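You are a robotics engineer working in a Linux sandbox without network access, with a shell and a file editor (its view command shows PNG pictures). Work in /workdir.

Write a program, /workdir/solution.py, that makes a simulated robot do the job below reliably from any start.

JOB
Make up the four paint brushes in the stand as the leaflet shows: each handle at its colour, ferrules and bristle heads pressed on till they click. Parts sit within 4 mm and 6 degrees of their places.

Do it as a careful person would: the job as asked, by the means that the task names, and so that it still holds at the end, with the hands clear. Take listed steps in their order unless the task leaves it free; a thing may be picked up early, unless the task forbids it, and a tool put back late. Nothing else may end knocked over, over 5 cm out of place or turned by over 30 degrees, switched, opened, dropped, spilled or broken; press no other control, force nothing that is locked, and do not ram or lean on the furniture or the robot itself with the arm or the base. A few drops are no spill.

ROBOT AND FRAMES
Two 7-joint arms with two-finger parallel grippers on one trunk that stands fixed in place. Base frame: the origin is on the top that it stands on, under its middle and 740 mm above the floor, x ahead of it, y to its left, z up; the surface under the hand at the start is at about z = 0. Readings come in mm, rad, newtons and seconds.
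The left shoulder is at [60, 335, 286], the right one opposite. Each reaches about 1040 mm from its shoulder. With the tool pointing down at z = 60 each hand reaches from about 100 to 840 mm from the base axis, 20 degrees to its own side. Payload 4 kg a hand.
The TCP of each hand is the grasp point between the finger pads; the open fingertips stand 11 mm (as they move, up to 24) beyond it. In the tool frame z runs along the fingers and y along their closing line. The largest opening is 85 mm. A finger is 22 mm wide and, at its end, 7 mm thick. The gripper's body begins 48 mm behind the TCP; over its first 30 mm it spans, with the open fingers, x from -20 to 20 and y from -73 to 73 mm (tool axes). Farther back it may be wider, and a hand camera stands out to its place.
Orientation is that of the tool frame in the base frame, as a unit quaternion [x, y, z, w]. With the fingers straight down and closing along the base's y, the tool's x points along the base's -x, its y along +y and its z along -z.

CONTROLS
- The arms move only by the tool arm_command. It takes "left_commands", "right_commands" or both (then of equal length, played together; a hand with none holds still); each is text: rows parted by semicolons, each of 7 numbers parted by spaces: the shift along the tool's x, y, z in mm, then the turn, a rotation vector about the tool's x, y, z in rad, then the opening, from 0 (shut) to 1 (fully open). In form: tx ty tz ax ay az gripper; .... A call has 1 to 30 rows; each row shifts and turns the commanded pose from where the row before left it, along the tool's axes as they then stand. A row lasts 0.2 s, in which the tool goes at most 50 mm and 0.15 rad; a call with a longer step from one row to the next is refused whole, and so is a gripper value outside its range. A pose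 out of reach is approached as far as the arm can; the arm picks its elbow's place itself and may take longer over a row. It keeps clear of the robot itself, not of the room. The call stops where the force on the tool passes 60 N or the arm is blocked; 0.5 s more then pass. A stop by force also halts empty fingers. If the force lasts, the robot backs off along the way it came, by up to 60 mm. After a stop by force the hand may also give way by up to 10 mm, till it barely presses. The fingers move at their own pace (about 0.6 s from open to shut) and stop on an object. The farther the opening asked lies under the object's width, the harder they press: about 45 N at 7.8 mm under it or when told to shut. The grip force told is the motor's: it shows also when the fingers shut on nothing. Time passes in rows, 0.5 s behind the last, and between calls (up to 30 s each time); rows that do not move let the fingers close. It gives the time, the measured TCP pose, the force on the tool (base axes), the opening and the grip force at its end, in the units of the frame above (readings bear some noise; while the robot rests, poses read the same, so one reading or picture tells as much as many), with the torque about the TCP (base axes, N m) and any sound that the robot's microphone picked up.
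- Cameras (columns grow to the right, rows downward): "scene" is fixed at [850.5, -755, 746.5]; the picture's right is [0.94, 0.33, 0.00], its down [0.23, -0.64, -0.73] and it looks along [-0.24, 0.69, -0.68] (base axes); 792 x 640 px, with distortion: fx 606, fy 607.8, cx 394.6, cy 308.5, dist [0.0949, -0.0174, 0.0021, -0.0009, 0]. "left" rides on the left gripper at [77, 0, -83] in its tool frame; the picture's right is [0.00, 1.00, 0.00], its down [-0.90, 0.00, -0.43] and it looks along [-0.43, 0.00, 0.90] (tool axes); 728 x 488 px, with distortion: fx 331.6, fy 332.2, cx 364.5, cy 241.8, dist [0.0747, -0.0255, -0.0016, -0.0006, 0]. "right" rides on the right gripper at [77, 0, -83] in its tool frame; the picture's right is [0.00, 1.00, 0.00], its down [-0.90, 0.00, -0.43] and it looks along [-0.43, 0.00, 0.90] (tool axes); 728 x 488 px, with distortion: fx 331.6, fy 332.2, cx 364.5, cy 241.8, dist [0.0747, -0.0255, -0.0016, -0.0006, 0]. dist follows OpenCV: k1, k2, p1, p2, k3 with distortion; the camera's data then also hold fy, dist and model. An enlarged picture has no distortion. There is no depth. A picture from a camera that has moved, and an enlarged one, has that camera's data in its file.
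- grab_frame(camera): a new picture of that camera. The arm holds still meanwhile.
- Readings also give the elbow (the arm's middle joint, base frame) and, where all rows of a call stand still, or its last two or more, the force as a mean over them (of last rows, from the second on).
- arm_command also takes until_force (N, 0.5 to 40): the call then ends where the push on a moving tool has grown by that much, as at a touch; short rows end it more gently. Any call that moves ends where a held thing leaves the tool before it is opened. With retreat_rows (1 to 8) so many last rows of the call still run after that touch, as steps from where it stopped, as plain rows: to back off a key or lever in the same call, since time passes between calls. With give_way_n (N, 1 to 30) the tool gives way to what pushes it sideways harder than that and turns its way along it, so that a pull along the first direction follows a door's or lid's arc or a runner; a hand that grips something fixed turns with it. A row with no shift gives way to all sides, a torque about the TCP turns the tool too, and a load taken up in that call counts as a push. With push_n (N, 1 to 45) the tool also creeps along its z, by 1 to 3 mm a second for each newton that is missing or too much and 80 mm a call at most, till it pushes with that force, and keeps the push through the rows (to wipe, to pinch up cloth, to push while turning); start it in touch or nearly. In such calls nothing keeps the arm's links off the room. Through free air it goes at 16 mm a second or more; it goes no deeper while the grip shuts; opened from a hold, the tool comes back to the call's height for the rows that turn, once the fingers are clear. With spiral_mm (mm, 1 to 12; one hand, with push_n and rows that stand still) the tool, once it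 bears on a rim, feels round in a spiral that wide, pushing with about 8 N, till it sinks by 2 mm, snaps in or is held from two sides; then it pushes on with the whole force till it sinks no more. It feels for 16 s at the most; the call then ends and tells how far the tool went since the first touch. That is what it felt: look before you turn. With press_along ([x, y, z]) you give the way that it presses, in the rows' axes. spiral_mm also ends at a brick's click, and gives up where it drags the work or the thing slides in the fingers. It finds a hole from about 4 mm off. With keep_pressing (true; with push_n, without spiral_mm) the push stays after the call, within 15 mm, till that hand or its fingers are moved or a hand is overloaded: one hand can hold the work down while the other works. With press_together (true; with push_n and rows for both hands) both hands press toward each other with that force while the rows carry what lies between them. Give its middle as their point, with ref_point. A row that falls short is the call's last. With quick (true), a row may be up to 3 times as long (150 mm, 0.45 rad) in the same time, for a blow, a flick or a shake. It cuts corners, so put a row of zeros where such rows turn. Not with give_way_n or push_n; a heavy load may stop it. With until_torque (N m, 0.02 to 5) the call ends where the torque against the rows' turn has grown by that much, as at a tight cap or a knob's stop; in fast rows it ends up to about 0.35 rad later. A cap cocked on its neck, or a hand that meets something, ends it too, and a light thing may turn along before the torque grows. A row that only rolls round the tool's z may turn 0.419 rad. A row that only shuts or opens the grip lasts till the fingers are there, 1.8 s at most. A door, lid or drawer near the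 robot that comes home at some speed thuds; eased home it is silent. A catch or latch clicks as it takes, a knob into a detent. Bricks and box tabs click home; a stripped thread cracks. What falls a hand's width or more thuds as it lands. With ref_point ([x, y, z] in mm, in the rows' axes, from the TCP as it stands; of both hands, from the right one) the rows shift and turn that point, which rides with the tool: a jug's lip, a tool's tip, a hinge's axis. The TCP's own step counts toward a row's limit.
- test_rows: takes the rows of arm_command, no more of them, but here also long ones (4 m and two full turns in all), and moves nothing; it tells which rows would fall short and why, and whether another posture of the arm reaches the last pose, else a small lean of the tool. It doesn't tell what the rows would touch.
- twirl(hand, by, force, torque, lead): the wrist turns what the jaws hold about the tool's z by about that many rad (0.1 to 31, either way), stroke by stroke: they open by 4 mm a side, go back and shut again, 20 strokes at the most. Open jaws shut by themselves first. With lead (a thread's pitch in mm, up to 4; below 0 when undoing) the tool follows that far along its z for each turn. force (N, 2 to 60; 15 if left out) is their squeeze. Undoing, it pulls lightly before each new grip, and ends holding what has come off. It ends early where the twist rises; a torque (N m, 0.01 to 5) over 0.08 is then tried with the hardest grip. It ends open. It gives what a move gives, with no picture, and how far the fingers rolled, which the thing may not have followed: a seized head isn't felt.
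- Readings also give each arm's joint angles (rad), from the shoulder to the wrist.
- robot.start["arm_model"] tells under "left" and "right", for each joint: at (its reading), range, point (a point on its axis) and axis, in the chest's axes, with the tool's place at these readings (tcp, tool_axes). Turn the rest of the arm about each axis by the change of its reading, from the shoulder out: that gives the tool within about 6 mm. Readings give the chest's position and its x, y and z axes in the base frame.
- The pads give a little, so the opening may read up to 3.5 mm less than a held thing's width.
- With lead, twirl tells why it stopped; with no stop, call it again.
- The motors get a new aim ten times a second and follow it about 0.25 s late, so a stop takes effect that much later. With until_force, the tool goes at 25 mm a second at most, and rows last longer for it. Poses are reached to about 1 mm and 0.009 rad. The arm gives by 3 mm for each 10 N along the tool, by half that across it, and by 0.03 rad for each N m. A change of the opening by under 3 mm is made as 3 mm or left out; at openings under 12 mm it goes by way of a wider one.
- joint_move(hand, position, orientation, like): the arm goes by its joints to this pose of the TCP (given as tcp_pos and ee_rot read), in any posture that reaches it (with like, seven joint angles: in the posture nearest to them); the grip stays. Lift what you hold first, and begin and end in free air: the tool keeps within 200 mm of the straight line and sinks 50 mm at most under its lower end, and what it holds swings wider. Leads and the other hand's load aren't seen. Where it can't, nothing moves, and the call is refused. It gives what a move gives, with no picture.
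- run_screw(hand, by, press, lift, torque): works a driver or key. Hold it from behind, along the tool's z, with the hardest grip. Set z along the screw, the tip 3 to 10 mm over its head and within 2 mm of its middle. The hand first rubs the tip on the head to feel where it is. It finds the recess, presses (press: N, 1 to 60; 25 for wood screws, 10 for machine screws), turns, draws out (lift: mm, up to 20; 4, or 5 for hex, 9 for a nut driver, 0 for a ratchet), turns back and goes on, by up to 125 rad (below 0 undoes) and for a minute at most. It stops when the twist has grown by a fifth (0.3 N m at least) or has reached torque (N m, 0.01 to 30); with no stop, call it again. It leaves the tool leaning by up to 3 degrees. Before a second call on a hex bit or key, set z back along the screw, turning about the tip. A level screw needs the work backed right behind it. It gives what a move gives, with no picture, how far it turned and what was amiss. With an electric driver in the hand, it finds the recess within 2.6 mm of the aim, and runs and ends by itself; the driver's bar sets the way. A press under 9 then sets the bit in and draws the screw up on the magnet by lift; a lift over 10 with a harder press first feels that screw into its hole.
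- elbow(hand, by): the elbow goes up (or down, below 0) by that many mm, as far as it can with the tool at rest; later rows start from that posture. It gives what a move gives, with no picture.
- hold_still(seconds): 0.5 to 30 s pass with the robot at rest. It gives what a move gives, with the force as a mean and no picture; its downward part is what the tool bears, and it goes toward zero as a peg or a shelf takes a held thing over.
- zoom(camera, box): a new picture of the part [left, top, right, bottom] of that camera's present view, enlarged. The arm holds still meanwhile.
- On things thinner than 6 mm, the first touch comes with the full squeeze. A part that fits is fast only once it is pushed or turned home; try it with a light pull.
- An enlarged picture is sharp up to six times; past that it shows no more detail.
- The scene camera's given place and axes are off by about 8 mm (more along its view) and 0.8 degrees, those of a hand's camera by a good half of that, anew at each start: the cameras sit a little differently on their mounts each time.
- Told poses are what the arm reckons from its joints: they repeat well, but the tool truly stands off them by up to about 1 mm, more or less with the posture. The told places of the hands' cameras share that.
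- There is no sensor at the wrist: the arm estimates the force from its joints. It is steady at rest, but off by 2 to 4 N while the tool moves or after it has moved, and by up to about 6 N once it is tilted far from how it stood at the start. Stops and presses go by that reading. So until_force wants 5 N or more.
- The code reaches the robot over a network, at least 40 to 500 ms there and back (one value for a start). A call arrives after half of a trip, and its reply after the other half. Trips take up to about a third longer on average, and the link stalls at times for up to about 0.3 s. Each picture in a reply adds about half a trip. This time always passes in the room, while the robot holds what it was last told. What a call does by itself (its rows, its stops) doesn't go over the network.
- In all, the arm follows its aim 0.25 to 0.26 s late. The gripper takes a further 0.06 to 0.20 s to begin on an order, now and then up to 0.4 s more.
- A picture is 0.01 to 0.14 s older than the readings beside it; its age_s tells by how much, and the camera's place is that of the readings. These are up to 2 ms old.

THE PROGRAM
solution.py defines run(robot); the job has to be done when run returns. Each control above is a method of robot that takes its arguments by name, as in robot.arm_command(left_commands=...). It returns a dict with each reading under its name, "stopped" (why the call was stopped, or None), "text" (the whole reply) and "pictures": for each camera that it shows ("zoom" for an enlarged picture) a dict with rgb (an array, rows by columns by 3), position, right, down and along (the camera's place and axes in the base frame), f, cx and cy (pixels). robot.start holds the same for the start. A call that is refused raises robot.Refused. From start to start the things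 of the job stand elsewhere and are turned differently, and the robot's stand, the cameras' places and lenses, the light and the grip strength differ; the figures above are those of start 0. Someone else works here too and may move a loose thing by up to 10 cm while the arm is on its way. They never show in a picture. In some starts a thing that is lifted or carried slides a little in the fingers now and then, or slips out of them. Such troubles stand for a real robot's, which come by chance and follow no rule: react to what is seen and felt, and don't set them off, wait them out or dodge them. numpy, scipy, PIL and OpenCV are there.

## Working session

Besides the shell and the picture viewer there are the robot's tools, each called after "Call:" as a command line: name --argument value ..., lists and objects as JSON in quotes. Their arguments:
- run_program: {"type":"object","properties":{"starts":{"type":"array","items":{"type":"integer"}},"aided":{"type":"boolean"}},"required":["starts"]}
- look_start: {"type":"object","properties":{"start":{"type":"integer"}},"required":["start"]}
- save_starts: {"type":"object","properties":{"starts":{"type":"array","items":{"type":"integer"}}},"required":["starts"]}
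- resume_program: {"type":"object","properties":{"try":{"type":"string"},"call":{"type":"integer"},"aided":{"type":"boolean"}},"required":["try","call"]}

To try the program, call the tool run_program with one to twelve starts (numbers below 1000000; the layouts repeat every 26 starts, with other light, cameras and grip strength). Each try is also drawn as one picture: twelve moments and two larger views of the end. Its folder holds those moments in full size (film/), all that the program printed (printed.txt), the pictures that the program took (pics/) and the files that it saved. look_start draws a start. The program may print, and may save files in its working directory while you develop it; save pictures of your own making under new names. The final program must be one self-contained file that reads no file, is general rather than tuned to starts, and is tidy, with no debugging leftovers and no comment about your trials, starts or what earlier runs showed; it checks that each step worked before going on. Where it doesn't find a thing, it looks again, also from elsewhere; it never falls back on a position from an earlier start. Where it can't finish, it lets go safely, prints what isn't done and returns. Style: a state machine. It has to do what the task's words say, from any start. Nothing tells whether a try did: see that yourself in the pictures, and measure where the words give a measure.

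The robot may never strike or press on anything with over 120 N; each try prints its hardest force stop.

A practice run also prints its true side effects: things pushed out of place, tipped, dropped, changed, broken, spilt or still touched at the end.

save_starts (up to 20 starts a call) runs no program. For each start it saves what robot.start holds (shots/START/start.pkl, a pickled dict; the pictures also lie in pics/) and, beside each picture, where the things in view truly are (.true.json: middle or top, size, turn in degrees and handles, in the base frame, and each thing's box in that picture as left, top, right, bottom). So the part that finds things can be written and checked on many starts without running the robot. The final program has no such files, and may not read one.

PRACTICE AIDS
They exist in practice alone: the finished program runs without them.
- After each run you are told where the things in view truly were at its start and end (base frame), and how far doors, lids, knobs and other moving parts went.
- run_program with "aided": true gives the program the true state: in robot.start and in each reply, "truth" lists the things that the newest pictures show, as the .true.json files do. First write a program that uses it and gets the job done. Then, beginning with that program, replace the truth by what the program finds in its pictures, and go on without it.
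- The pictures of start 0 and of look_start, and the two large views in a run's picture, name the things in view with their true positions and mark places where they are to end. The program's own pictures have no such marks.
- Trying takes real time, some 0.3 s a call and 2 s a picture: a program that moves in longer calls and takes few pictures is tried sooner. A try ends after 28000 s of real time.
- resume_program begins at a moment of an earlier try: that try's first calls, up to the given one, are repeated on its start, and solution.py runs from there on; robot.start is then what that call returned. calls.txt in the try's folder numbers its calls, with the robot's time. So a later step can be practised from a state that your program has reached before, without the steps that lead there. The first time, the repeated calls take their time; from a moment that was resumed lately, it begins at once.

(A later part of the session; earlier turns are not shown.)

```bash
cd /workdir && cat src/c_vision.py
```

```text
# ---------------------------------------------------------------- seeing

DIRECTIONS = 8
COLOUR_AXES = np.array([[1 / 3, 1 / 3, 1 / 3], [1, -1, 0], [0, 1, -1]], np.float32)
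LOOK_TABLE = np.array(list(LOOKS.values()), np.float32)


def likeness(colours, looks):
    off = (colours - LOOK_TABLE[looks, 0]) / LOOK_TABLE[looks, 1]
    return 1 / (1 + (np.einsum("...k,...k->...", off, off) / 3.5) ** 2)


class View:
    """An undistorted picture with its camera's pose, true to `doubt` mm, and what stands in the way."""

    def __init__(self, picture, camera_pose, blockers, tint=0.0, doubt=0.01):
        self.rgb, self.f = picture["rgb"], picture["f"]
        self.centre = np.array([picture["cx"], picture["cy"]])
        self.size = np.array(self.rgb.shape[1::-1])
        self.pose, self.blockers, self.doubt = camera_pose, blockers, doubt
        self.colours = cv2.transform(np.log(self.rgb.astype(np.float32) + 12), COLOUR_AXES) - np.float32(tint)
        self.tint, self.serial = tint, DEV.pics  #DEV

    def behind(self, boxes):
        """The same view with more things in the way."""
        view = copy.copy(self)
        view.blockers += boxes
        return view

    @property
    def eye(self):
        return self.pose[:3, 3]

    @cached_property
    def sketch(self):
        """Byte maps for the coarse search: one for each look, then edges by their direction."""
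        smooth = cv2.GaussianBlur(self.colours, (0, 0), 0.7)
        maps = [(255 * likeness(smooth, k)).astype(np.uint8) for k in range(len(LOOKS))]
        dx, dy = cv2.Sobel(smooth, -1, 1, 0) / 3, cv2.Sobel(smooth, -1, 0, 1) / 3
        doubled = np.einsum("ijk,ijk->ij", dx - dy, dx + dy) + 2j * np.einsum("ijk,ijk->ij", dx, dy)
        contrast = np.maximum(np.sqrt(np.abs(doubled)) - 0.04, 0)
        strength, direction = contrast / (contrast + 0.1), np.angle(-doubled)
        tolerance = max(1.0, 1.7 * self.f * abs(self.pose[2, 2]) / self.eye[2])
        disc = cv2.getStructuringElement(cv2.MORPH_ELLIPSE, (2 * round(tolerance) + 1,) * 2)
        for k in range(DIRECTIONS):
            along = strength * np.maximum(np.cos(direction - np.float32(2 * np.pi * k / DIRECTIONS)), 0) ** 2
            maps.append((255 * cv2.GaussianBlur(cv2.dilate(along, disc), (0, 0), tolerance / 2)).astype(np.uint8))
        return np.array(maps)

    def on_level(self, pixels, height):
        """The points at this height that the pixels show."""
        rays = np.c_[(pixels - self.centre) / self.f, np.ones(len(pixels))] @ self.pose[:3, :3].T
        return self.eye + rays * (height - self.eye[2]) / np.minimum(rays[:, 2:], -1e-3)

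    def project(self, points):
        """Pixels and depths."""
        local = (points - self.eye) @ self.pose[:3, :3]
        depth = np.maximum(local[..., 2], 1.0)
        return local[..., :2] / depth[..., None] * self.f + self.centre, depth

    def shows(self, points, border=3):
        pixels, _ = self.project(points)
        inside = ((pixels > border) & (pixels < self.size - 1 - border)).all(1)
        return inside & ~self.blockers.hide(points, self.eye)

    def sample(self, pixels, blur):
        grid = np.clip(pixels.reshape(len(pixels), -1, 2), 0, self.size - 1)
        left, top = np.maximum(grid.min((0, 1)) - 3 * blur, 0).astype(int)
        right, bottom = (grid.max((0, 1)) + 3 * blur + 2).astype(int)
        image = cv2.GaussianBlur(self.colours[top:bottom, left:right], (0, 0), blur)
        grid = (grid - (left, top)).astype(np.float32)
        values = cv2.remap(image, grid, None, cv2.INTER_LINEAR, borderMode=cv2.BORDER_REPLICATE)
        return values.reshape(*pixels.shape[:-1], 3)


def shown_lengths(edges, eye):
    """How much of each edge shows, in mm, from an eye given in the edges' frame."""
    sight = unit(eye[..., None, :] - edges["middle"])
    facing = (np.einsum("efi,...ei->...ef", edges["faces"], sight) > 0).sum(-1)
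    lengths = 2 * norm(cross(edges["half"], sight), axis=-1)
    return np.choose(facing, (0, 1, edges["crease"])) * edges["weight"] * lengths * (lengths > 1)


BINS = 20
OFFSETS = np.arange(-BINS, BINS + 1)
PULL = np.exp(-0.5 * ((OFFSETS[:, None] - OFFSETS) / 2.5) ** 2)


def visible_edges(shape, place, view):
    """The shape's edges that the view shows, each with the weight that it deserves there."""
    eye = moved(inv(place), view.eye)
    edges = shape.edges.copy()
    edges["weight"] = shown_lengths(edges, eye)
    edges = edges[edges["weight"] > 0]
    edges = edges[view.shows(moved(place, edges["middle"])) & ~shape.core.hide(edges["middle"], eye)]
    sight = unit(eye - edges["middle"])
    if shape.shiny:
        # Upright tin mirrors the board and barely shows; tin that faces up stands out by its hue.
        lit = ((edges["faces"] @ place[2, :3] > 0.6) & (np.einsum("efi,ei->ef", edges["faces"], sight) > 0)).any(1)
        edges["weight"][~lit] *= 0.3
        edges["gain"][lit] = (0.15, 1, 1)
    # Edges that fall together in the picture share their weight.
    across = unit(cross(edges["half"], sight))
    apart = edges["middle"][None] - edges["middle"][:, None]
    crowd = (across @ across.T) ** 8 * np.exp(-(np.einsum("ijk,ik->ij", apart, across) / 1.3) ** 2
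                                              - (np.einsum("ijk,ik->ij", apart, cross(across, sight)) / 4) ** 2)
    edges["weight"] = edges["weight"] ** 2 / (crowd @ edges["weight"])
    return edges, across


def edge_samples(shape, place, pivot_z, view, reach):
    """What the picture shows across each visible edge, within `reach` mm of it.

    Returns per edge: its weight; its outward way; how it moves with a step about the pivot;
    for each offset the place and the strength of the picture's edge that draws it from there;
    and how it moves with a sideways slip of the camera.
    """
    edges, across = visible_edges(shape, place, view)
    if not len(edges):
        return None
    pitch = reach / BINS
    grid = (edges["middle"][:, None, None] + edges["half"][:, None, None] * np.linspace(-0.8, 0.8, 5)[:, None, None]
            + across[:, None, None] * (np.arange(-BINS - 2, BINS + 3) * pitch)[:, None])
    pixels, depth = view.project(moved(place, grid))
    pixel_pitch = pitch * view.f / depth.mean()
    blur = max(0.8, 0.6 * pixel_pitch)
    profile = view.sample(pixels, blur).mean(1) * edges["gain"][:, None]
    profile = gaussian_filter1d(profile, max(0.3, 0.45 / pixel_pitch), axis=1, mode="nearest")
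    slope = norm(profile[:, 2:] - profile[:, :-2], axis=2) * max(1.0, 1.8 / pixel_pitch)
    before, here, after = slope[:, :-2], slope[:, 1:-1], slope[:, 2:]
    contrast = np.maximum(here - 0.025, 0) * (here > before) * (here >= after)
    strength = contrast / (contrast + 0.07)
    exact = (OFFSETS + 0.5 * (after - before) / np.maximum(2 * here - before - after, 1e-6)) * pitch
    drawn_by = (strength[:, None] * PULL).argmax(2)
    outward = across * np.sign((across * (edges["middle"] - shape.height / 2 * Z)).sum(1, keepdims=True))
    return (edges["weight"], outward, np.c_[across, cross(edges["middle"] - pivot_z * Z, across)],
            np.take_along_axis(exact, drawn_by, 1), np.take_along_axis(strength, drawn_by, 1),
            across @ place[:3, :3].T @ view.pose[:3, :2])


def colour_match(shape, place, views):
    """How well the shape's visible faces have their looks, from 0 to 1."""
    points, normals = moved(place, shape.patches["place"]), shape.patches["normal"] @ place[:3, :3].T
    upward, sideways = shape.patches["looks"].T
    looks = np.where(normals[:, 2] > 0.6, upward, sideways)
    matches = [[0.6]]
    for view in views:
        shown = (looks >= 0) & ((unit(view.eye - points) * normals).sum(1) > 0.2) & view.shows(points)
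        if shown.any():
            matches.append(likeness(view.sample(view.project(points[shown])[0], 0.8), looks[shown]))
    return np.concatenate(matches).mean()


@dataclass
class Fit:
    """A fitted pose. seen and matched are lengths of edge; firmness is the matched share on the worst side."""
    shape: Shape
    pose: np.ndarray
    seen: float = 0.0
    matched: float = 0.0
    firmness: float = 0.0
    colour: float = 0.0
    covariance: np.ndarray = None
    discount: float = 0.0

    def boxes(self):
        return self.shape.body.at(self.pose)

    @property
    def share(self):
        return self.matched / max(self.seen, 40.0)

    @property
    def outline(self):
        return (self.share + self.firmness) / 2

    @property
    def merit(self):
        return (2 * self.outline + self.colour) / 3 - self.discount


def fit(shape, guess, views, slack, reach, pivot_z=None):
    """The pose within about `reach` of the guess at which the shape's edges lie best on the views'.

    slack holds the standard deviations of the guess, about the point pivot_z on its axis.
    Many random starts run downhill at once; each view may slip sideways by its doubt.
    """
    random = np.random.default_rng(0)
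    pivot_z = shape.height / 2 if pivot_z is None else pivot_z
    slack = np.r_[slack, np.repeat([view.doubt for view in views], 2)]
    prior, state, place = np.diag(slack ** -2.0), np.zeros(len(slack)), guess
    edge_per_reading = 4.0
    grain = np.median([norm(view.eye - guess[:3, 3]) / view.f for view in views] or [1.0])
    sharpest = np.hypot(0.35, 0.9 * grain)
    for reach, starts in ((reach, 200), (min(reach, 4.0), 60), (2.0, 1)):
        samples = []
        for k, view in enumerate(views):
            slip = shift(*view.pose[:3, :2] @ state[6 + 2 * k:8 + 2 * k])
            if found := edge_samples(shape, slip @ place, pivot_z, view, reach):
                samples.append((*found[:-1], np.kron(np.eye(len(views))[k], found[-1])))
        if not samples:
            return Fit(shape, guess)
        weights, outward, moves, targets, strengths, slips = map(np.concatenate, zip(*samples))
        moves, readings, rows = np.c_[moves, slips], weights / edge_per_reading, np.arange(len(weights))
        scatter = inv(moves.T * weights @ moves / weights.sum() / (0.3 * reach) ** 2 + prior)
        steps = random.normal(size=(starts, len(slack))) @ np.linalg.cholesky(scatter).T
        steps *= (np.linspace(0, 1, starts) ** 0.3 / np.maximum(1, np.abs(steps @ moves.T).max(1) / reach))[:, None]
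        for width in np.geomspace(*np.maximum(sharpest, (0.25 * reach, 0.07 * reach)), 8):
            offsets = steps @ moves.T
            bins = np.clip(np.rint(offsets * BINS / reach), -BINS, BINS).astype(int) + BINS
            misses = targets[rows, bins] - offsets
            holds = readings * strengths[rows, bins] * np.exp(-0.5 * (misses / width) ** 2)
            scores = holds.sum(1) - 0.5 * (((steps + state) / slack) ** 2).sum(1)
            kept = np.argsort(-scores)[:max(1, int(0.75 * len(steps)))]
            steps, holds, misses = steps[kept], holds[kept], misses[kept]
            information = moves.T * holds[:, None] @ moves / width ** 2 + prior
            pull = (holds * misses) @ moves / width ** 2 - (steps + state) @ prior
            steps += np.linalg.solve(information, pull[..., None])[..., 0]
        state += steps[0]
        place = guess @ shift(z=pivot_z) @ from_step(state[:6]) @ shift(z=-pivot_z)
    matched = holds[0] * edge_per_reading
    sides = np.maximum(np.c_[outward, -outward], 0) ** 4
    return Fit(shape, place, weights.sum(), matched.sum(), ((matched @ sides + 6) / (weights @ sides + 10)).min(),
               colour_match(shape, place, views), inv(information[0])[:6, :6])


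def templates(shape, places, view):
    """For each pose, the pixels at which the shape shows, the sketch's map for each of them, and their weights."""
    eyes = (inv(places) @ np.r_[view.eye, 1])[:, :3]
    lengths = shown_lengths(shape.edges, eyes).cumsum(1)
    picks = (lengths[:, None] < (np.linspace(0.01, 0.99, 40) * lengths[:, -1:])[..., None]).sum(2)
    edges = shape.edges[picks]
    looks = np.where(places[:, 2, :3] @ shape.patches["normal"].T > 0.6, *shape.patches["looks"].T)
    spots = np.broadcast_to(shape.patches["place"], (*looks.shape, 3))
    ends = np.concatenate([edges["middle"], spots, edges["middle"] + edges["half"]], 1)
    ends = view.project(ends @ places[:, :3, :3].transpose(0, 2, 1) + places[:, None, :3, 3])[0]
    directions = np.rint(np.angle((ends[:, -40:] - ends[:, :40]) @ (1, 1j)) / np.pi * DIRECTIONS).astype(int)
    shown = ((unit(eyes[:, None] - spots) * shape.patches["normal"]).sum(2) > 0.2) & (looks >= 0)
    weights = np.c_[np.full(picks.shape, 0.65 / 40), 0.35 * shown / np.maximum(shown.sum(1, keepdims=True), 1)]
    return ends[:, :-40], np.c_[len(LOOKS) + directions % DIRECTIONS, np.maximum(looks, 0)], np.float32(weights / 255)


def coarse_poses(shape, rest, view, allowed, count):
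    """The likeliest (score, pose) pairs of a shape that rests in this way."""
    spot = moved(rest.pose, rest.spot)
    pixels = np.argwhere(view.sketch[LOOK_NAMES.index(rest.look)] > 110)[:, ::-1]
    seeds = view.on_level(pixels, spot[2])
    _, chosen = np.unique(seeds[:, :2] // 3 @ (1, 1e4), return_index=True)
    chosen = chosen[allowed(seeds[chosen])]
    chosen = chosen[view.shows(seeds[chosen])]
    pixels, seeds = pixels[chosen], seeds[chosen]
    turned = np.array([turn(Z, yaw) @ shift(*-spot) @ rest.pose for yaw in rest.yaws])
    tiles = seeds[:, :2] // 60 @ (1, 1e4)
    scores = np.zeros((len(seeds), len(turned)))
    for tile in np.unique(tiles):
        inside = tiles == tile
        if inside.sum() < 3:
            continue
        middle = seeds[inside].mean(0)
        ends, layers, weights = templates(shape, shift(*middle) @ turned, view)
        offsets = np.rint(ends - view.project(middle)[0]).astype(int)
        row = (1, view.size[0])
        cells = (pixels[inside] @ row)[:, None, None] + (offsets @ row + layers * view.size.prod())
        scores[inside] = np.einsum("syp,yp->sy", view.sketch.take(cells, mode="clip"), weights)
    found = []
    while len(found) < count and scores.max(initial=0) > 0.45:
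        seed, yaw = np.unravel_index(scores.argmax(), scores.shape)
        found.append((scores[seed, yaw], shift(*seeds[seed]) @ turned[yaw]))
        scores[norm(seeds - seeds[seed], axis=1) < 15] = 0
    return found


def fit_tumbled(shape, guess, views):
    """Fit a part that lies near the guess at any slant: a swarm of poses closes in on the views' sketches."""
    random, middle = np.random.default_rng(0), shift(z=shape.height / 2)
    places = (guess @ middle)[None]
    views = [view for view in views if view.shows(shape.body.at(guess).corners(3)).mean() > 0.5]
    for size in np.geomspace(1, 0.06, 8) if views else ():
        steps = random.normal(size=(900, 6)) * size * spread(10, 24)
        moves = np.tile(np.eye(4), (len(steps), 1, 1))
        moves[:, :3, :3], moves[:, :3, 3] = Rotation.from_rotvec(steps[:, 3:]).as_matrix(), steps[:, :3]
        places = np.r_[places, random.choice(places, len(moves)) @ moves]
        scores = np.zeros(len(places))
        for view in views:
            pixels, layers, weights = templates(shape, places @ inv(middle), view)
            pixels = np.clip(np.rint(pixels), 0, view.size - 1).astype(int)
            scores += (view.sketch[layers, pixels[..., 1], pixels[..., 0]] * weights).sum(1)
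        places = places[np.argsort(-scores)[:30]]
    return fit(shape, places[0] @ inv(middle), views, spread(3, 6), 5)


FAIR_MERIT, SURE_MERIT = 0.55, 0.71


def resting_poses(shape, place, ground):
    """The poses close to this one in which the shape lies still on the ground, a function for heights."""
    middle = moved(place, shape.height / 2 * Z)
    up = max((*place[:3, :3].T, *-place[:3, :3].T), key=lambda axis: axis[2])
    level = turn_onto(up, Z) @ shift(*-middle) @ place
    points = moved(level, shape.body.corners(9))
    supports = ground(points + middle)
    flat = np.r_[Z, points[:, 2].min() - np.percentile(supports, 30, method="lower")]
    planes = np.vstack([ConvexHull(np.c_[points[:, :2], supports - points[:, 2]]).equations, flat])
    planes = planes[planes[:, 2] > 0.75]
    balances = np.array([(0, 0), (4, 0), (-4, 0), (0, 4), (0, -4)])
    heights = -(balances @ planes[:, :2].T + planes[:, 3]) / planes[:, 2]
    heights[:, -1] = np.inf
    planes = np.vstack([planes[heights.argmin(1)], flat])
    distinct = [plane for k, plane in enumerate(planes) if (norm((planes[:k] - plane) * (25, 25, 0, 1), axis=1) > 1.5).all()]
    return [shift(*middle[:2], -plane[3] / plane[2]) @ turn_onto(Z, plane[:3]) @ level for plane in distinct]


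def resting_slack(place, along, about, height, tilt):
    upright = np.arange(3) == np.abs(place[2, :3]).argmax()
    return spread(np.where(upright, height, along), np.where(upright, about, tilt))


def fit_resting(shape, guess, views, ground, reach=8):
    """Fit a loose part: as it would rest on the ground, or else, at a discount, leaning on something."""
    fits = []
    for place in resting_poses(shape, guess, ground):
        play = (0.3, 0.3) if np.abs(place[2, :3]).max() > 0.999 else (1.0, 2.0)
        fits.append(fit(shape, place, views, resting_slack(place, reach / 2, reach, *play), reach))
    best = max(fits, key=lambda found: found.merit)
    if best.merit < SURE_MERIT:
        leaning = fit(shape, guess, views, spread(4, 9), reach)
        leaning.discount = 0.05
        best = max(best, leaning, key=lambda found: found.merit)
    return best


def search(shapes, views, ground, allowed):
    """Find one loose part for each entry of `shapes`; returns the fits of those that show."""
    fits, claims, sure = [], [], []

    def wanted(shape, rivals):
        return sum(rival.shape is shape for rival in rivals) < shapes.count(shape)

    def vacant(shape, place, rivals):
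        return wanted(shape, rivals) and all(shape.body.at(place).gap(rival.boxes()) > -4 for rival in rivals)

    def not_smaller(shape):
        return [claim for claim in sure if claim.shape.width >= shape.width or claim.shape.height != shape.height]

    def unexplained(points):
        return allowed(points) & ~Boxes.union(claim.boxes() for claim in sure).grown(2).hide(points, view.eye)

    for view in views:
        guesses = [(score, shape, place) for shape in dict.fromkeys(shapes) if wanted(shape, sure)
                   for rest in shape.rests for score, place in coarse_poses(shape, rest, view, unexplained, 25)]
        tries = dict.fromkeys(shapes, 0)
        for _, shape, place in sorted(guesses, key=lambda guess: -guess[0]):
            if tries[shape] < 6 and vacant(shape, place, not_smaller(shape)):
                tries[shape] += 1
                fits.append(fit_resting(shape, place, views, ground))
                fits[-1].discount += 0.3 * max(0, 1 - fits[-1].seen / (1.6 * (shape.width + shape.height)))
                claims = []
                for found in sorted(fits, key=lambda found: -found.merit):
                    if found.merit > FAIR_MERIT and vacant(found.shape, found.pose, claims):
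                        claims.append(found)
                sure = [claim for claim in claims if claim.merit > SURE_MERIT]
    search.fits = fits  #DEV
    return claims


def groove_sign(shape, place, views):
    """Above 0 if a ferrule shows its two grooves at its top end, below 0 if at the other."""
    xs = np.linspace(-0.4, 0.4, 17) * shape.width
    zs = np.r_[GROOVES, shape.height - GROOVES][:, None] + np.linspace(-2.4, 2.4, 17)
    total = 0.0
    for view in views:
        eye = moved(inv(place), view.eye) - shape.height / 2 * Z
        face = np.sign(eye[1]) * shape.body.halves[0, 1]
        points = moved(place, np.stack(np.broadcast_arrays(xs[:, None, None], face, zs), -1))
        columns = view.shows(points[:, :, 8].reshape(-1, 3)).reshape(len(xs), -1).all(1)
        if abs(unit(eye)[1]) > 0.25 and columns.sum() >= 3:
            brightness = view.sample(view.project(points[columns])[0], 0.6)[..., 0].mean(0)
            ridges = np.abs(2 * brightness[:, 5:-5] - brightness[:, :-10] - brightness[:, 10:]).max(1)
            top, bottom = ridges[:2].min(), ridges[2:].min()
            total += (top - bottom) / (top + bottom + 0.05)
    return total


def sight_stand(view):
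    """The stand's fit in one view, or None."""
    if view is None:
        return None
    guesses = coarse_poses(STAND, STAND.rests[0], copy.copy(view), lambda points: norm(points, axis=1) < 1100, 3)
    fits = [fit(STAND, guess, [view], spread(8, 1), 12, STAND_TOP) for _, guess in guesses]
    fits = [found for found in fits if found.share > 0.55 and found.colour > 0.4 and found.seen > 400]
    return max(fits, key=lambda found: found.matched, default=None)


def levelled(stand):
    """The level pose of the stand that has its top's middle where this one has it."""
    return frame(Z, stand[:3, 1], moved(stand, STAND_TOP * Z) * (1, 1, 0))


def solve_mounts(sightings, guess):
    """The stand's pose and each camera's true pose in its told frame, from (camera, view, fit) sightings."""
    cameras = list(dict.fromkeys(camera for camera, _, _ in sightings))
    top = shift(z=STAND_TOP)
    arm_error = np.diag(spread(0.35, 0.06) ** 2)
    whiteners = [np.linalg.cholesky(inv(found.covariance + arm_error)).T for _, _, found in sightings]

    def unpack(numbers):
        stand, *errors = map(from_step, numbers.reshape(-1, 6))
        return guess @ stand, dict(zip(cameras, errors))

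    def residuals(numbers):
        stand, errors = unpack(numbers)
        misses = [whitener @ to_step(inv(stand @ top) @ view.pose @ errors[camera] @ inv(view.pose) @ found.pose @ top)
                  for whitener, (camera, view, found) in zip(whiteners, sightings)]
        slack = np.r_[spread((50, 50, 0.7), (0.06, 0.06, 10)), np.tile(spread(5, 0.4), len(cameras))]
        return np.concatenate([numbers / slack, *misses])

    plain = least_squares(residuals, np.zeros(6 + 6 * len(cameras))).x
    return unpack(least_squares(residuals, plain, loss="cauchy", f_scale=2.5).x)


class Camera:
    """A camera, fixed or on an arm. error is its true pose in its told frame; tint is the board's colour in it."""

    def __init__(self, robot, name, arm=None):
        self.robot, self.name, self.arm = robot, name, arm
        self.lens = robot.start["pictures"][name]
        self.mount = inv(self.carrier) @ self.told_pose(self.lens)
        self.error = np.eye(4)
        self.tint = np.array([5.1, 0.14, 0.31])

    @staticmethod
    def told_pose(picture):
        return frame(picture["along"], picture["down"], picture["position"])

    @property
    def carrier(self):
        return self.arm.tool if self.arm else np.eye(4)

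    @property
    def pose(self):
        return self.carrier @ self.mount @ self.error

    def look(self, blockers, points=None, doubt=0.01):
        """A view of the points, or of all that the camera takes in; None if they hardly show."""
        size = np.array(self.lens["rgb"].shape[1::-1])
        low, high = np.zeros(2), size
        if points is not None:
            local = moved(inv(self.pose), points)
            slopes = local[:, :2] / np.maximum(local[:, 2:], 1)
            square = np.minimum((slopes ** 2).sum(1, keepdims=True), 1.8)
            stretch = 1 + self.lens["dist"][0] * square + self.lens["dist"][1] * square ** 2
            pixels = slopes * stretch * self.lens["f"] + (self.lens["cx"], self.lens["cy"])
            if (((pixels > 0) & (pixels < size)).all(1) & ~blockers.hide(points, self.pose[:3, 3])).mean() < 0.15:
                return None
            low, high = np.maximum(pixels.min(0) - 8, 0), np.minimum(pixels.max(0) + 8, size)
        reply = self.robot.zoom(camera=self.name, box=[int(value) for value in (*low, *high)])
        dev_picture(self, reply)  #DEV
        picture = reply["pictures"]["zoom"]
        return View(picture, self.told_pose(picture) @ self.error, blockers, self.tint, doubt)
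```

```bash
cd /workdir && cat src/d_arm.py src/e_bench.py
```

```text
# ---------------------------------------------------------------- the arms

class Trouble(Exception):
    """A step did not work; the state machine makes things safe and tries again."""


class NoWay(Trouble):
    """An arm cannot get to a pose; it has not moved."""


class Chain:
    """The kinematics of one arm."""

    SWIVELS = np.radians(np.arange(-50, 51, 10))

    def __init__(self, model, chest):
        self.points, self.axes = [], []
        undo = chest
        for point, axis, angle in zip(model["point"], model["axis"], model["at"]):
            axis = unit(np.array(axis))
            self.points.append(moved(undo, point))
            self.axes.append(undo[:3, :3] @ axis)
            undo = undo @ self.about(np.array(point), axis, -angle)
        self.zero = undo @ pose(np.array(model["tool_axes"]).T, model["tcp"])
        self.signs = np.sign([axis[1] + axis[2] for axis in self.axes])
        self.limits = np.array(model["range"])
        self.shoulder = np.r_[self.points[0][:2], self.points[1][2]]
        self.upper, self.fore, self.hand = np.diff([self.points[k][2] for k in (1, 3, 5)] + [self.zero[2, 3]])

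    @staticmethod
    def about(point, axis, angle):
        spin = rotation(axis * angle)
        return pose(spin, point - spin @ point)

    def forward(self, joints):
        """The tool's pose and the elbow's place."""
        total = np.eye(4)
        for k in range(7):
            if k == 3:
                elbow = moved(total, self.points[3])
            total = total @ self.about(self.points[k], self.axes[k], joints[k])
        return total @ self.zero, elbow

    def links(self, tool, elbow):
        """Boxes round the upper arm and the forearm."""
        wrist = moved(tool, -self.hand * Z)
        boxes = Boxes.of()
        for a, b in ((self.shoulder + 0.3 * (elbow - self.shoulder), elbow), (elbow, wrist)):
            boxes += Boxes.of((-46, 46, -46, 46, -40, norm(b - a) + 40)).at(frame(b - a, cross(b - a, Z + 0.01), a))
        return boxes

    def posture(self, tool):
        """(cost, joints) of the easiest elbow-up posture that gives this pose, or None."""
        to_wrist = moved(tool, -self.hand * Z) - self.shoulder
        cosine = (to_wrist @ to_wrist - self.upper ** 2 - self.fore ** 2) / (2 * self.upper * self.fore)
        if not np.cos(self.limits[3, 1] - 0.06) < cosine < np.cos(0.3):
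            return None
        bend, line = np.arccos(cosine), unit(to_wrist)
        up = unit(Z - line * line[2])
        out = np.outer(np.cos(self.SWIVELS), up) + np.outer(np.sin(self.SWIVELS), cross(line, up))
        raised = np.arctan2(self.fore * np.sin(bend), self.upper + self.fore * cosine)
        z, y = line * np.cos(raised) + out * np.sin(raised), cross(out, line)
        upper = np.stack([cross(y, z), y, z], axis=2)
        wrist = (upper @ rotation(bend * Y)).transpose(0, 2, 1) @ tool[:3, :3] @ self.zero[:3, :3].T
        ahead, back = self.euler(upper, 1), self.euler(upper, -1)
        shoulder = np.where(np.abs(ahead[:, 2:]) < np.pi / 2, ahead, back)
        joints = np.column_stack([shoulder, np.full(len(out), bend), self.euler(wrist, 1)]) * self.signs
        room = np.delete(np.minimum(joints - self.limits[:, 0], self.limits[:, 1] - joints), 3, axis=1).min(1)
        cost = (np.abs(self.SWIVELS) + 3 * np.maximum(0, 0.4 - room) + 3 * np.maximum(0, 0.5 - joints[:, 5])
                + 3 * max(0, 0.6 - bend, bend - 2.3) + np.maximum(0, np.abs(joints[:, 4]) - 1.5)
                + 0.1 * np.abs(joints[:, 6]))
        cost[(room < 0.08) | (joints[:, 5] < 0.2) | (np.abs(joints[:, 4]) > 2.3)] = np.inf
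        best = cost.argmin()
        return (cost[best], joints[best]) if np.isfinite(cost[best]) else None

    @staticmethod
    def unflipped(joints):
        """The same posture, with the shoulder's angles on their usual side."""
        if abs(joints[2]) < np.pi / 2:
            return joints
        return joints * (1, -1, 1, 1, 1, 1, 1) - np.pi * np.sign(joints) * (1, 0, 1, 0, 0, 0, 0)

    @staticmethod
    def euler(turns, branch):
        """Angles about z, y and z again."""
        return np.column_stack([np.arctan2(branch * turns[:, 1, 2], branch * turns[:, 0, 2]),
                                branch * np.arccos(np.clip(turns[:, 2, 2], -1, 1)),
                                np.arctan2(branch * turns[:, 2, 1], -branch * turns[:, 2, 0])])


FULL_OPENING = 85.0


def tip_reach(opening):
    """How far the fingertips stand beyond the TCP."""
    return np.sqrt(57.5 ** 2 - (opening / 2 - 5.5) ** 2) - 33


@lru_cache(maxsize=None)
def finger_boxes(opening):
    tip, pad = tip_reach(opening), opening / 2
    pieces = ((11, 7, 38, 0), (9, 13, 40, 6), (15, 31, 64, 36))
    return Boxes.of(*[(-half, half, side * pad, side * (pad + thick), tip - rear, tip - front)
                      for side in (-1, 1) for half, thick, rear, front in pieces])


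HAND_BODY = Boxes.of((-20, 20, -73, 73, -92, -44), (-38, 38, -42, 42, -140, -72), (-43, 43, -43, 43, -350, -140),
                     (-58, -35, -17, 17, -130, -78), (66, 104, -14, 14, -120, -74), (35, 76, -46, 46, -168, -118))


def hand_boxes(opening):
    return finger_boxes(round(opening)) + HAND_BODY


class Arm:
    """One arm with its gripper: its readings and its plain moves.

    grip is the load's pose in the tool frame; way_out leads back to free air from a tight spot.
    """

    def __init__(self, robot, name):
        start = robot.start
        self.robot, self.name = robot, name
        self.side = 1 if name == "left" else -1
        self.chain = Chain(start["arm_model"][name], pose(np.array(start["chest axes"]).T, start["chest position"]))
        self.load = self.grip = self.way_out = None
        self.parked = self.clicked = False
        self.read(start)
        self.asked = FULL_OPENING
        self.camera = Camera(robot, name, self)

    def read(self, reply):
        """Take over the readings of a reply; the load rides along."""
        get = lambda key: reply[f"{self.name}_{key}"]
        self.tool = pose(Rotation.from_quat(get("ee_rot")).as_matrix(), get("tcp_pos"))
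        self.joints, self.elbow = np.array(get("joint angles")), np.array(get("elbow"))
        self.force, self.opening = np.array(get("contact_force")), get("width")
        self.clicked |= any(sound in reply["text"].partition("heard:")[2] for sound in ("snap", "click"))
        if self.load:
            self.load.pose = self.tool @ self.grip
        dev_reply(self, reply)  #DEV
        return reply

    def boxes(self):
        return hand_boxes(self.opening).at(self.tool) + self.chain.links(self.tool, self.elbow)

    def own_blockers(self):
        """The pieces of the hand that its own camera has in front of it."""
        return (finger_boxes(int(self.opening + 1.5)) + Boxes.of((-20, 20, -73, 73, -92, -44))).at(self.tool)

    def send(self, steps, **options):
        """Play rows, in as many calls as they need; returns the last reply."""
        for first in range(0, len(steps), 30):
            rows = (" ".join(f"{value:.5f}" for value in (*step, self.asked / FULL_OPENING))
                    for step in steps[first:first + 30])
            reply = self.read(self.robot.arm_command(**{f"{self.name}_commands": ";".join(rows)}, **options))
            if reply["stopped"]:
                break
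        if self.load and "left the tool" in str(reply["stopped"]):
            self.read(self.robot.hold_still(seconds=1))
        if self.load and self.opening < 4:
            raise Trouble(f"the {self.load.name} slipped out of the {self.name} hand")
        return reply

    def steps_along(self, poses, pace):
        """Rows from the present pose through the given ones, easing in and out."""
        poses = [self.tool, *poses]
        legs = [to_step(inv(a) @ b) for a, b in zip(poses, poses[1:])]
        marks = np.cumsum([0] + [max(norm(leg[:3]) / pace, norm(leg[3:]) / 0.14, 1e-6) for leg in legs])
        count = int(np.ceil(marks[-1] + 1.2)) if marks[-1] > 0.2 else 1
        speeds = np.ones(count)
        speeds[0], speeds[-1] = 0.5, 0.3
        places = np.interp(np.cumsum(speeds) / speeds.sum() * marks[-1], marks, np.arange(len(poses)))
        legs_at = np.minimum(places.astype(int), len(legs) - 1)
        way = [self.tool] + [poses[k] @ from_step(legs[k] * (place - k)) for k, place in zip(legs_at, places)]
        return [to_step(inv(a) @ b) for a, b in zip(way, way[1:])]

    def move(self, *poses, pace=45.0):
        """Go through free air by way of these poses."""
        reply = self.send(self.steps_along(poses, pace) + [np.zeros(6)])
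        if reply["stopped"]:
            raise Trouble(f"the {self.name} arm was stopped: {reply['stopped']}")

    def raise_elbow(self):
        """The elbow sinks aside as the wrist turns; bring it back up to where the plans have it."""
        posture = self.chain.posture(self.tool)
        sunk = self.chain.forward(posture[1])[1][2] - self.elbow[2] if posture else 0
        if sunk > 12:
            before = self.tool, self.elbow  #DEV
            self.read(self.robot.elbow(hand=self.name, by=float(sunk)))
            dev_log("   elbow", sunk, self.elbow - before[1], distance(before[0], self.tool))  #DEV

    def settle(self, goal, tolerance=0.8):
        """Go to a nearby pose and trim what is left over."""
        for _ in range(3):
            left = to_step(inv(self.tool) @ goal)
            if norm(left[:3]) < tolerance and norm(left[3:]) < tolerance / 80:
                return
            self.move(goal, pace=25.0)
        if norm(self.tool[:3, 3] - goal[:3, 3]) > 3:
            raise Trouble(f"the {self.name} hand did not get to its place")

    def feel(self, goal, force, pace=5.0):
        """Go straight toward a pose until something is touched; returns the distance left."""
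        self.send(self.steps_along([goal], pace), until_force=force)
        return norm(goal[:3, 3] - self.tool[:3, 3])

    @property
    def down(self):
        return -self.tool[2, :3]

    def push(self, force, step=np.zeros(6), **options):
        self.send([step / 3] * 3 + [np.zeros(6)] * 4, push_n=force, press_along=self.down.tolist(), **options)

    def press_home(self):
        """Press down by stages until it clicks, and ease off again; the arm bends aside, which is made up for."""
        start, down, trim, bend = self.tool, self.down, np.zeros(6), np.zeros(6)
        for force in (16, 26, 36, 45, 45):
            if not self.clicked:
                self.push(force, -bend * force - trim)
                trim, off = -bend * force, to_step(inv(start) @ self.tool)
                off[:3] -= down * (off[:3] @ down)
                bend = (off - trim) / force
                dev_log("press", force, self.force, self.clicked, (self.tool - start)[:3, 3], np.degrees(off[3:]))  #DEV
        for _ in range(6):
            if not self.clicked and 30 < self.force[2] < 52:
                self.move(shift(z=-2) @ self.tool)
                dev_log("harder", self.force, self.clicked)  #DEV
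        if self.force[2] > 10:
            self.push(6, -trim)
            dev_log("eased", self.force, (self.tool - start)[:3, 3])  #DEV

    def set_jaws(self, opening):
        opening = float(np.clip(opening, 0, FULL_OPENING))
        if opening != self.asked or abs(opening - self.opening) > 3:
            self.asked = opening
            self.send([np.zeros(6)])

    def take(self, part, width):
        """Shut the jaws on a part, which squares itself between the pads."""
        self.set_jaws(0)
        if not -4 < self.opening - width < 2.5:
            raise Trouble(f"the {self.name} hand shut to {self.opening:.0f} mm on the {part.name}, not {width:.0f}")
        grip = inv(self.tool) @ part.pose
        middle = moved(inv(self.tool), part.middle)
        closing = max((*grip[:3, :3].T, *-grip[:3, :3].T), key=lambda axis: axis[1])
        self.load, self.grip = part, shift(*middle * (1, 0, 1)) @ turn_onto(closing, Y) @ shift(*-middle) @ grip

    def carrying(self, place):
        """The tool's pose that puts the load at this one."""
        return place @ inv(self.grip)

    def back_out(self):
        goal, self.way_out = self.way_out, None
        if goal is not None:
            self.move(goal, pace=20.0)

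    def release(self, opening):
        self.load = None
        self.set_jaws(opening)

    def take_posture(self, goal, joints):
        """Go to a pose in the given posture, if the arm finds a way of its own."""
        try:
            self.read(self.robot.joint_move(hand=self.name, position=goal[:3, 3].tolist(), like=joints.tolist(),
                                            orientation=Rotation.from_matrix(goal[:3, :3]).as_quat().tolist()))
        except self.robot.Refused:
            return False
        return True



# ---------------------------------------------------------------- what is known of the bench

HALF_ROLL = turn(Z, 180)


class Bench:
    """The arms, the cameras and where everything was last seen."""

    def __init__(self, robot):
        self.arms = [Arm(robot, "left"), Arm(robot, "right")]
        self.scene = Camera(robot, "scene")
        self.cameras = [arm.camera for arm in self.arms] + [self.scene]
        self.parts = make_parts()
        self.board = self.stand = None
        self.calibrated = False

    def other(self, arm):
        return self.arms[arm is self.arms[0]]

    def loose_parts(self):
        return [part for part in self.parts if not part.seated and all(arm.load is not part for arm in self.arms)]

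    def due_parts(self):
        """The parts that the leaflet's present step still needs."""
        wanted = [part for part in self.parts if not part.seated and not part.skipped]
        return [part for part in wanted if part.kind is wanted[0].kind]

    def place_of(self, part):
        """Where the part belongs when its brush stands straight."""
        return self.stand @ shift(0, SOCKETS[part.colour] + part.offset, part.level) @ turn(Z, 90)

    def seat_of(self, part):
        """Where the part sits home as its carrier now stands."""
        return part.carrier.pose @ shift(part.offset, 0, part.kind.seat) if part.carrier else self.place_of(part)

    def seat_gap(self, part):
        return (inv(self.seat_of(part)) @ part.pose)[2, 3]

    def supports(self):
        return (TABLE + BOARD + RACK).at(self.board) + STAND.body.at(self.stand)

    def fixtures(self):
        """What the arms' links must clear; until the stand is found, that is anything low."""
        if self.board is None:
            return MAST + Boxes.of((120, 1100, -900, 900, 0, 280))
        return MAST + (LEAFLET_ZONE + WALLS).at(self.board) + self.supports()

    def part_boxes(self, *but):
        return Boxes.union(part.boxes() for part in self.parts if part.pose is not None and part not in but)

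    def obstacles(self, *but):
        """What a hand must clear, the other arm and the given parts aside."""
        return self.fixtures() + ARM_FEET + self.part_boxes(*but)

    def ground(self, points):
        boxes = self.supports()
        local = np.einsum("pbi,bij->pbj", points[:, None] - boxes.middles, boxes.axes)
        over = (np.abs(local[..., :2]) < boxes.halves[:, :2]).all(2)
        return (over * (points[:, 2:] - local[..., 2] + boxes.halves[:, 2])).max(1)

    def on_table(self, points):
        front, along, _ = moved(inv(self.board), points).T
        return (front > -190) & (front < 270) & (np.abs(along) < 600)

    def patch(self, front, along, half_depth, half_length):
        """A flat region of the board."""
        return Boxes.of((-half_depth, half_depth, -half_length, half_length, 9, 30)).at(self.board @ shift(front, along))

    def joint_region(self, part):
        """The region round a held part's lower end and what it goes onto."""
        if part.carrier:
            return Boxes.of((-part.carrier.shape.width / 2, part.carrier.shape.width / 2, -9, 9, -25, 20)).at(
                self.place_of(part) @ shift(-part.offset)).grown(10) + part.boxes().grown(10)
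        return Boxes.of((-90, 90, -30, 30, 30, 50)).at(self.place_of(part)) + part.boxes().grown(8)

    def look(self, camera, region=None, doubt=0.01, bare=False):
        """One camera's view of a region, given as boxes; if bare, only the arms count as in the way."""
        blockers = Boxes.union(arm.own_blockers() if arm is camera.arm else arm.boxes() for arm in self.arms)
        if self.calibrated and not bare:
            blockers += (RACK.grown(-0.7) + LEAFLET_ZONE).at(self.board) + STAND.core.at(self.stand)
        return camera.look(blockers, region and region.corners(4), doubt)

    def hand_views(self, region, arm):
        """Views of a region from both hands; this arm's is trusted most."""
        views = [self.look(arm.camera, region, 0.2), self.look(self.other(arm).camera, region, 0.9)]
        return [view for view in views if view]

    def views(self, region, arm=None, count=2):
        """Views of a region: the working arm's, which is trusted most, and those of other cameras."""
        views = []
        for camera in sorted(self.cameras, key=lambda camera: (camera.arm is not arm, camera.arm is not None)):
            if len(views) < count and (view := self.look(camera, region, 0.2 if arm and camera.arm is arm else 0.9)):
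                views.append(view)
        return views

    def board_tint(self, view):
        spots = moved(self.board, list(itertools.product((-75, 65, 90), range(-200, 201, 20), [BOARD_TOP])))
        spots = spots[view.shows(spots)]
        return view.sample(view.project(spots)[0], 2) if len(spots) else np.zeros((1, 3))

    def calibrate_hands(self, sightings):
        self.stand, errors = solve_mounts(sightings, levelled(sightings[0][2].pose))
        self.board = self.stand
        for camera, error in errors.items():
            camera.error = camera.error @ error
            tints = [self.board_tint(view) for seer, view, _ in sightings if seer is camera]
            camera.tint = camera.tint + np.median(np.concatenate(tints), axis=0)

    def calibrate_scene(self):
        """Set the scene camera so that it sees the stand where the hands' cameras do."""
        regions = STAND.body.at(self.stand).grown(25), self.patch(65, 230, 200, 230), self.patch(65, -230, 200, 230)
        views = [view for region in regions if (view := self.look(self.scene, region, bare=True))]
        found = Fit(STAND, self.stand)
        for reach in (30, 8):
            found = fit(STAND, found.pose, views, spread(12, 1), reach, STAND_TOP)
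        dev_fit("scene", None, found, views)  #DEV
        if found.share < 0.4:
            raise Trouble("the stand does not show from the scene camera")
        self.scene.error = self.scene.error @ inv(views[0].pose) @ self.stand @ inv(found.pose) @ views[0].pose
        self.scene.tint = self.scene.tint + np.median(self.board_tint(views[0]), axis=0)
        self.calibrated = True

    def forget(self, part):
        part.pose, part.seated, part.home = None, False, False

    def past_others(self, views, *parts):
        """The views with all parts but these counted as in the way."""
        return [view.behind(self.part_boxes(*parts).grown(-0.8)) for view in views]

    def note_grooves(self, part, views):
        """Turn a ferrule's pose over if its grooves show at the other end."""
        if part.kind is FERRULE:
            part.grooves += groove_sign(part.shape, part.pose, views)
            if part.grooves < 0:
                part.pose, part.grooves = part.pose @ shift(z=part.shape.height) @ turn(Y, 180), -part.grooves

    def track(self, part, views, reach=7):
        """Renew a loose part's pose, or forget it if the part is no longer there."""
        views = self.past_others(views, part)
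        found = fit_resting(part.shape, part.pose, views, self.ground, reach)
        dev_fit("track", part, found, views)  #DEV
        part.pose = found.pose if found.merit > FAIR_MERIT or found.outline > 0.52 else None
        if part.pose is not None:
            self.note_grooves(part, views)
        return part.pose is not None

    def refresh(self, views):
        """Check the loose parts that the views show well, and search for those that are missing."""
        for part in self.loose_parts():
            if part.pose is not None:
                clear = [view for view in self.past_others(views, part)
                         if view.shows(part.boxes().grown(-2).corners(3)).mean() > 0.7]
                if clear and fit(part.shape, part.pose, clear, spread(0.7, 1), 3).merit < FAIR_MERIT + 0.05:
                    self.track(part, views)
        missing = [part for part in self.loose_parts() if part.pose is None]
        views = [view.behind(self.part_boxes().grown(1)) for view in views]
        for found in search([part.shape for part in missing], views, self.ground, self.on_table):
            if found.boxes().gap(self.part_boxes()) > -4:
                part = next(part for part in missing if part.shape is found.shape and part.pose is None)
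                part.pose, part.grooves = found.pose, 0.1
                dev_fit("found", part, found, views)  #DEV
                self.note_grooves(part, views)

    def look_round(self, arm):
        """See what lies on the board round a hand, without moving."""
        front, along, _ = moved(inv(self.board), arm.tool[:3, 3])
        views = self.look(arm.camera, doubt=0.5), self.look(self.scene, self.patch(front, along, 170, 170), 0.9)
        self.refresh([view for view in views if view])

    def measure_grip(self, arm, views):
        """Renew where the load sits in the fingers; it may have slid or swung about the closing line."""
        part = arm.load
        views = self.past_others(views, part)
        pads = shift(z=tip_reach(arm.opening) - 7)
        closing = np.abs(arm.grip[1, :3]) > 0.7
        slack = spread(np.where(closing, 0.4, 3.0), np.where(closing, 4.0, 0.6))
        pivot_z = (inv(arm.grip) @ pads)[2, 3]
        fits = []
        for swing in (0, -7, 7, -15, 15, -25, 25, -37, 37, -50, 50):
            guess = arm.tool @ pads @ turn(Y, swing) @ inv(pads) @ arm.grip
            fits.append(fit(part.shape, guess, views, slack, 8, pivot_z))
            best = max(fits, key=lambda found: found.share)
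            if swing >= 0 and best.share > 0.6 - swing / 200:
                break
        dev_fit("grip", part, best, views)  #DEV
        if best.share < 0.3:
            raise Trouble(f"the {part.name} does not show in the {arm.name} hand")
        part.pose = best.pose
        self.note_grooves(part, views)
        arm.grip = inv(arm.tool) @ part.pose

    def measure_seated(self, part, views):
        """Renew the poses of a brush's parts from this one; the brush can lean in its socket."""
        found = fit(part.shape, self.place_of(part), self.past_others(views, part), spread(0.7, (1.5, 1.5, 2.5)), 8,
                    pivot_z=45 - part.level)
        dev_fit("seated", part, found, self.past_others(views, part))  #DEV
        if found.share < 0.3:
            return False
        lean = found.pose @ inv(self.place_of(part))
        for mate in self.parts:
            if mate.seated and mate.colour == part.colour:
                mate.pose = lean @ self.place_of(mate)
        return True

    def measure_carrier(self, part, views):
        """Renew the pose of what a part goes onto; if it is not there, look for the stand again."""
        if part.carrier and self.measure_seated(part.carrier, views):
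            return
        if not part.carrier:
            found = fit(STAND, self.stand, self.past_others(views), spread(0.7, 0.1), 2.5, STAND_TOP)
            dev_fit("stand", None, found, self.past_others(views))  #DEV
            if found.firmness > 0.5:
                return
        found = sight_stand(self.look(self.scene, STAND.body.at(self.stand).grown(100), bare=True))
        if not found or (distance(found.pose, self.stand) < (3, 1)).all():
            return
        change = levelled(found.pose) @ inv(self.stand)
        self.stand = change @ self.stand
        for mate in self.parts:
            if mate.seated:
                mate.pose = change @ mate.pose
```

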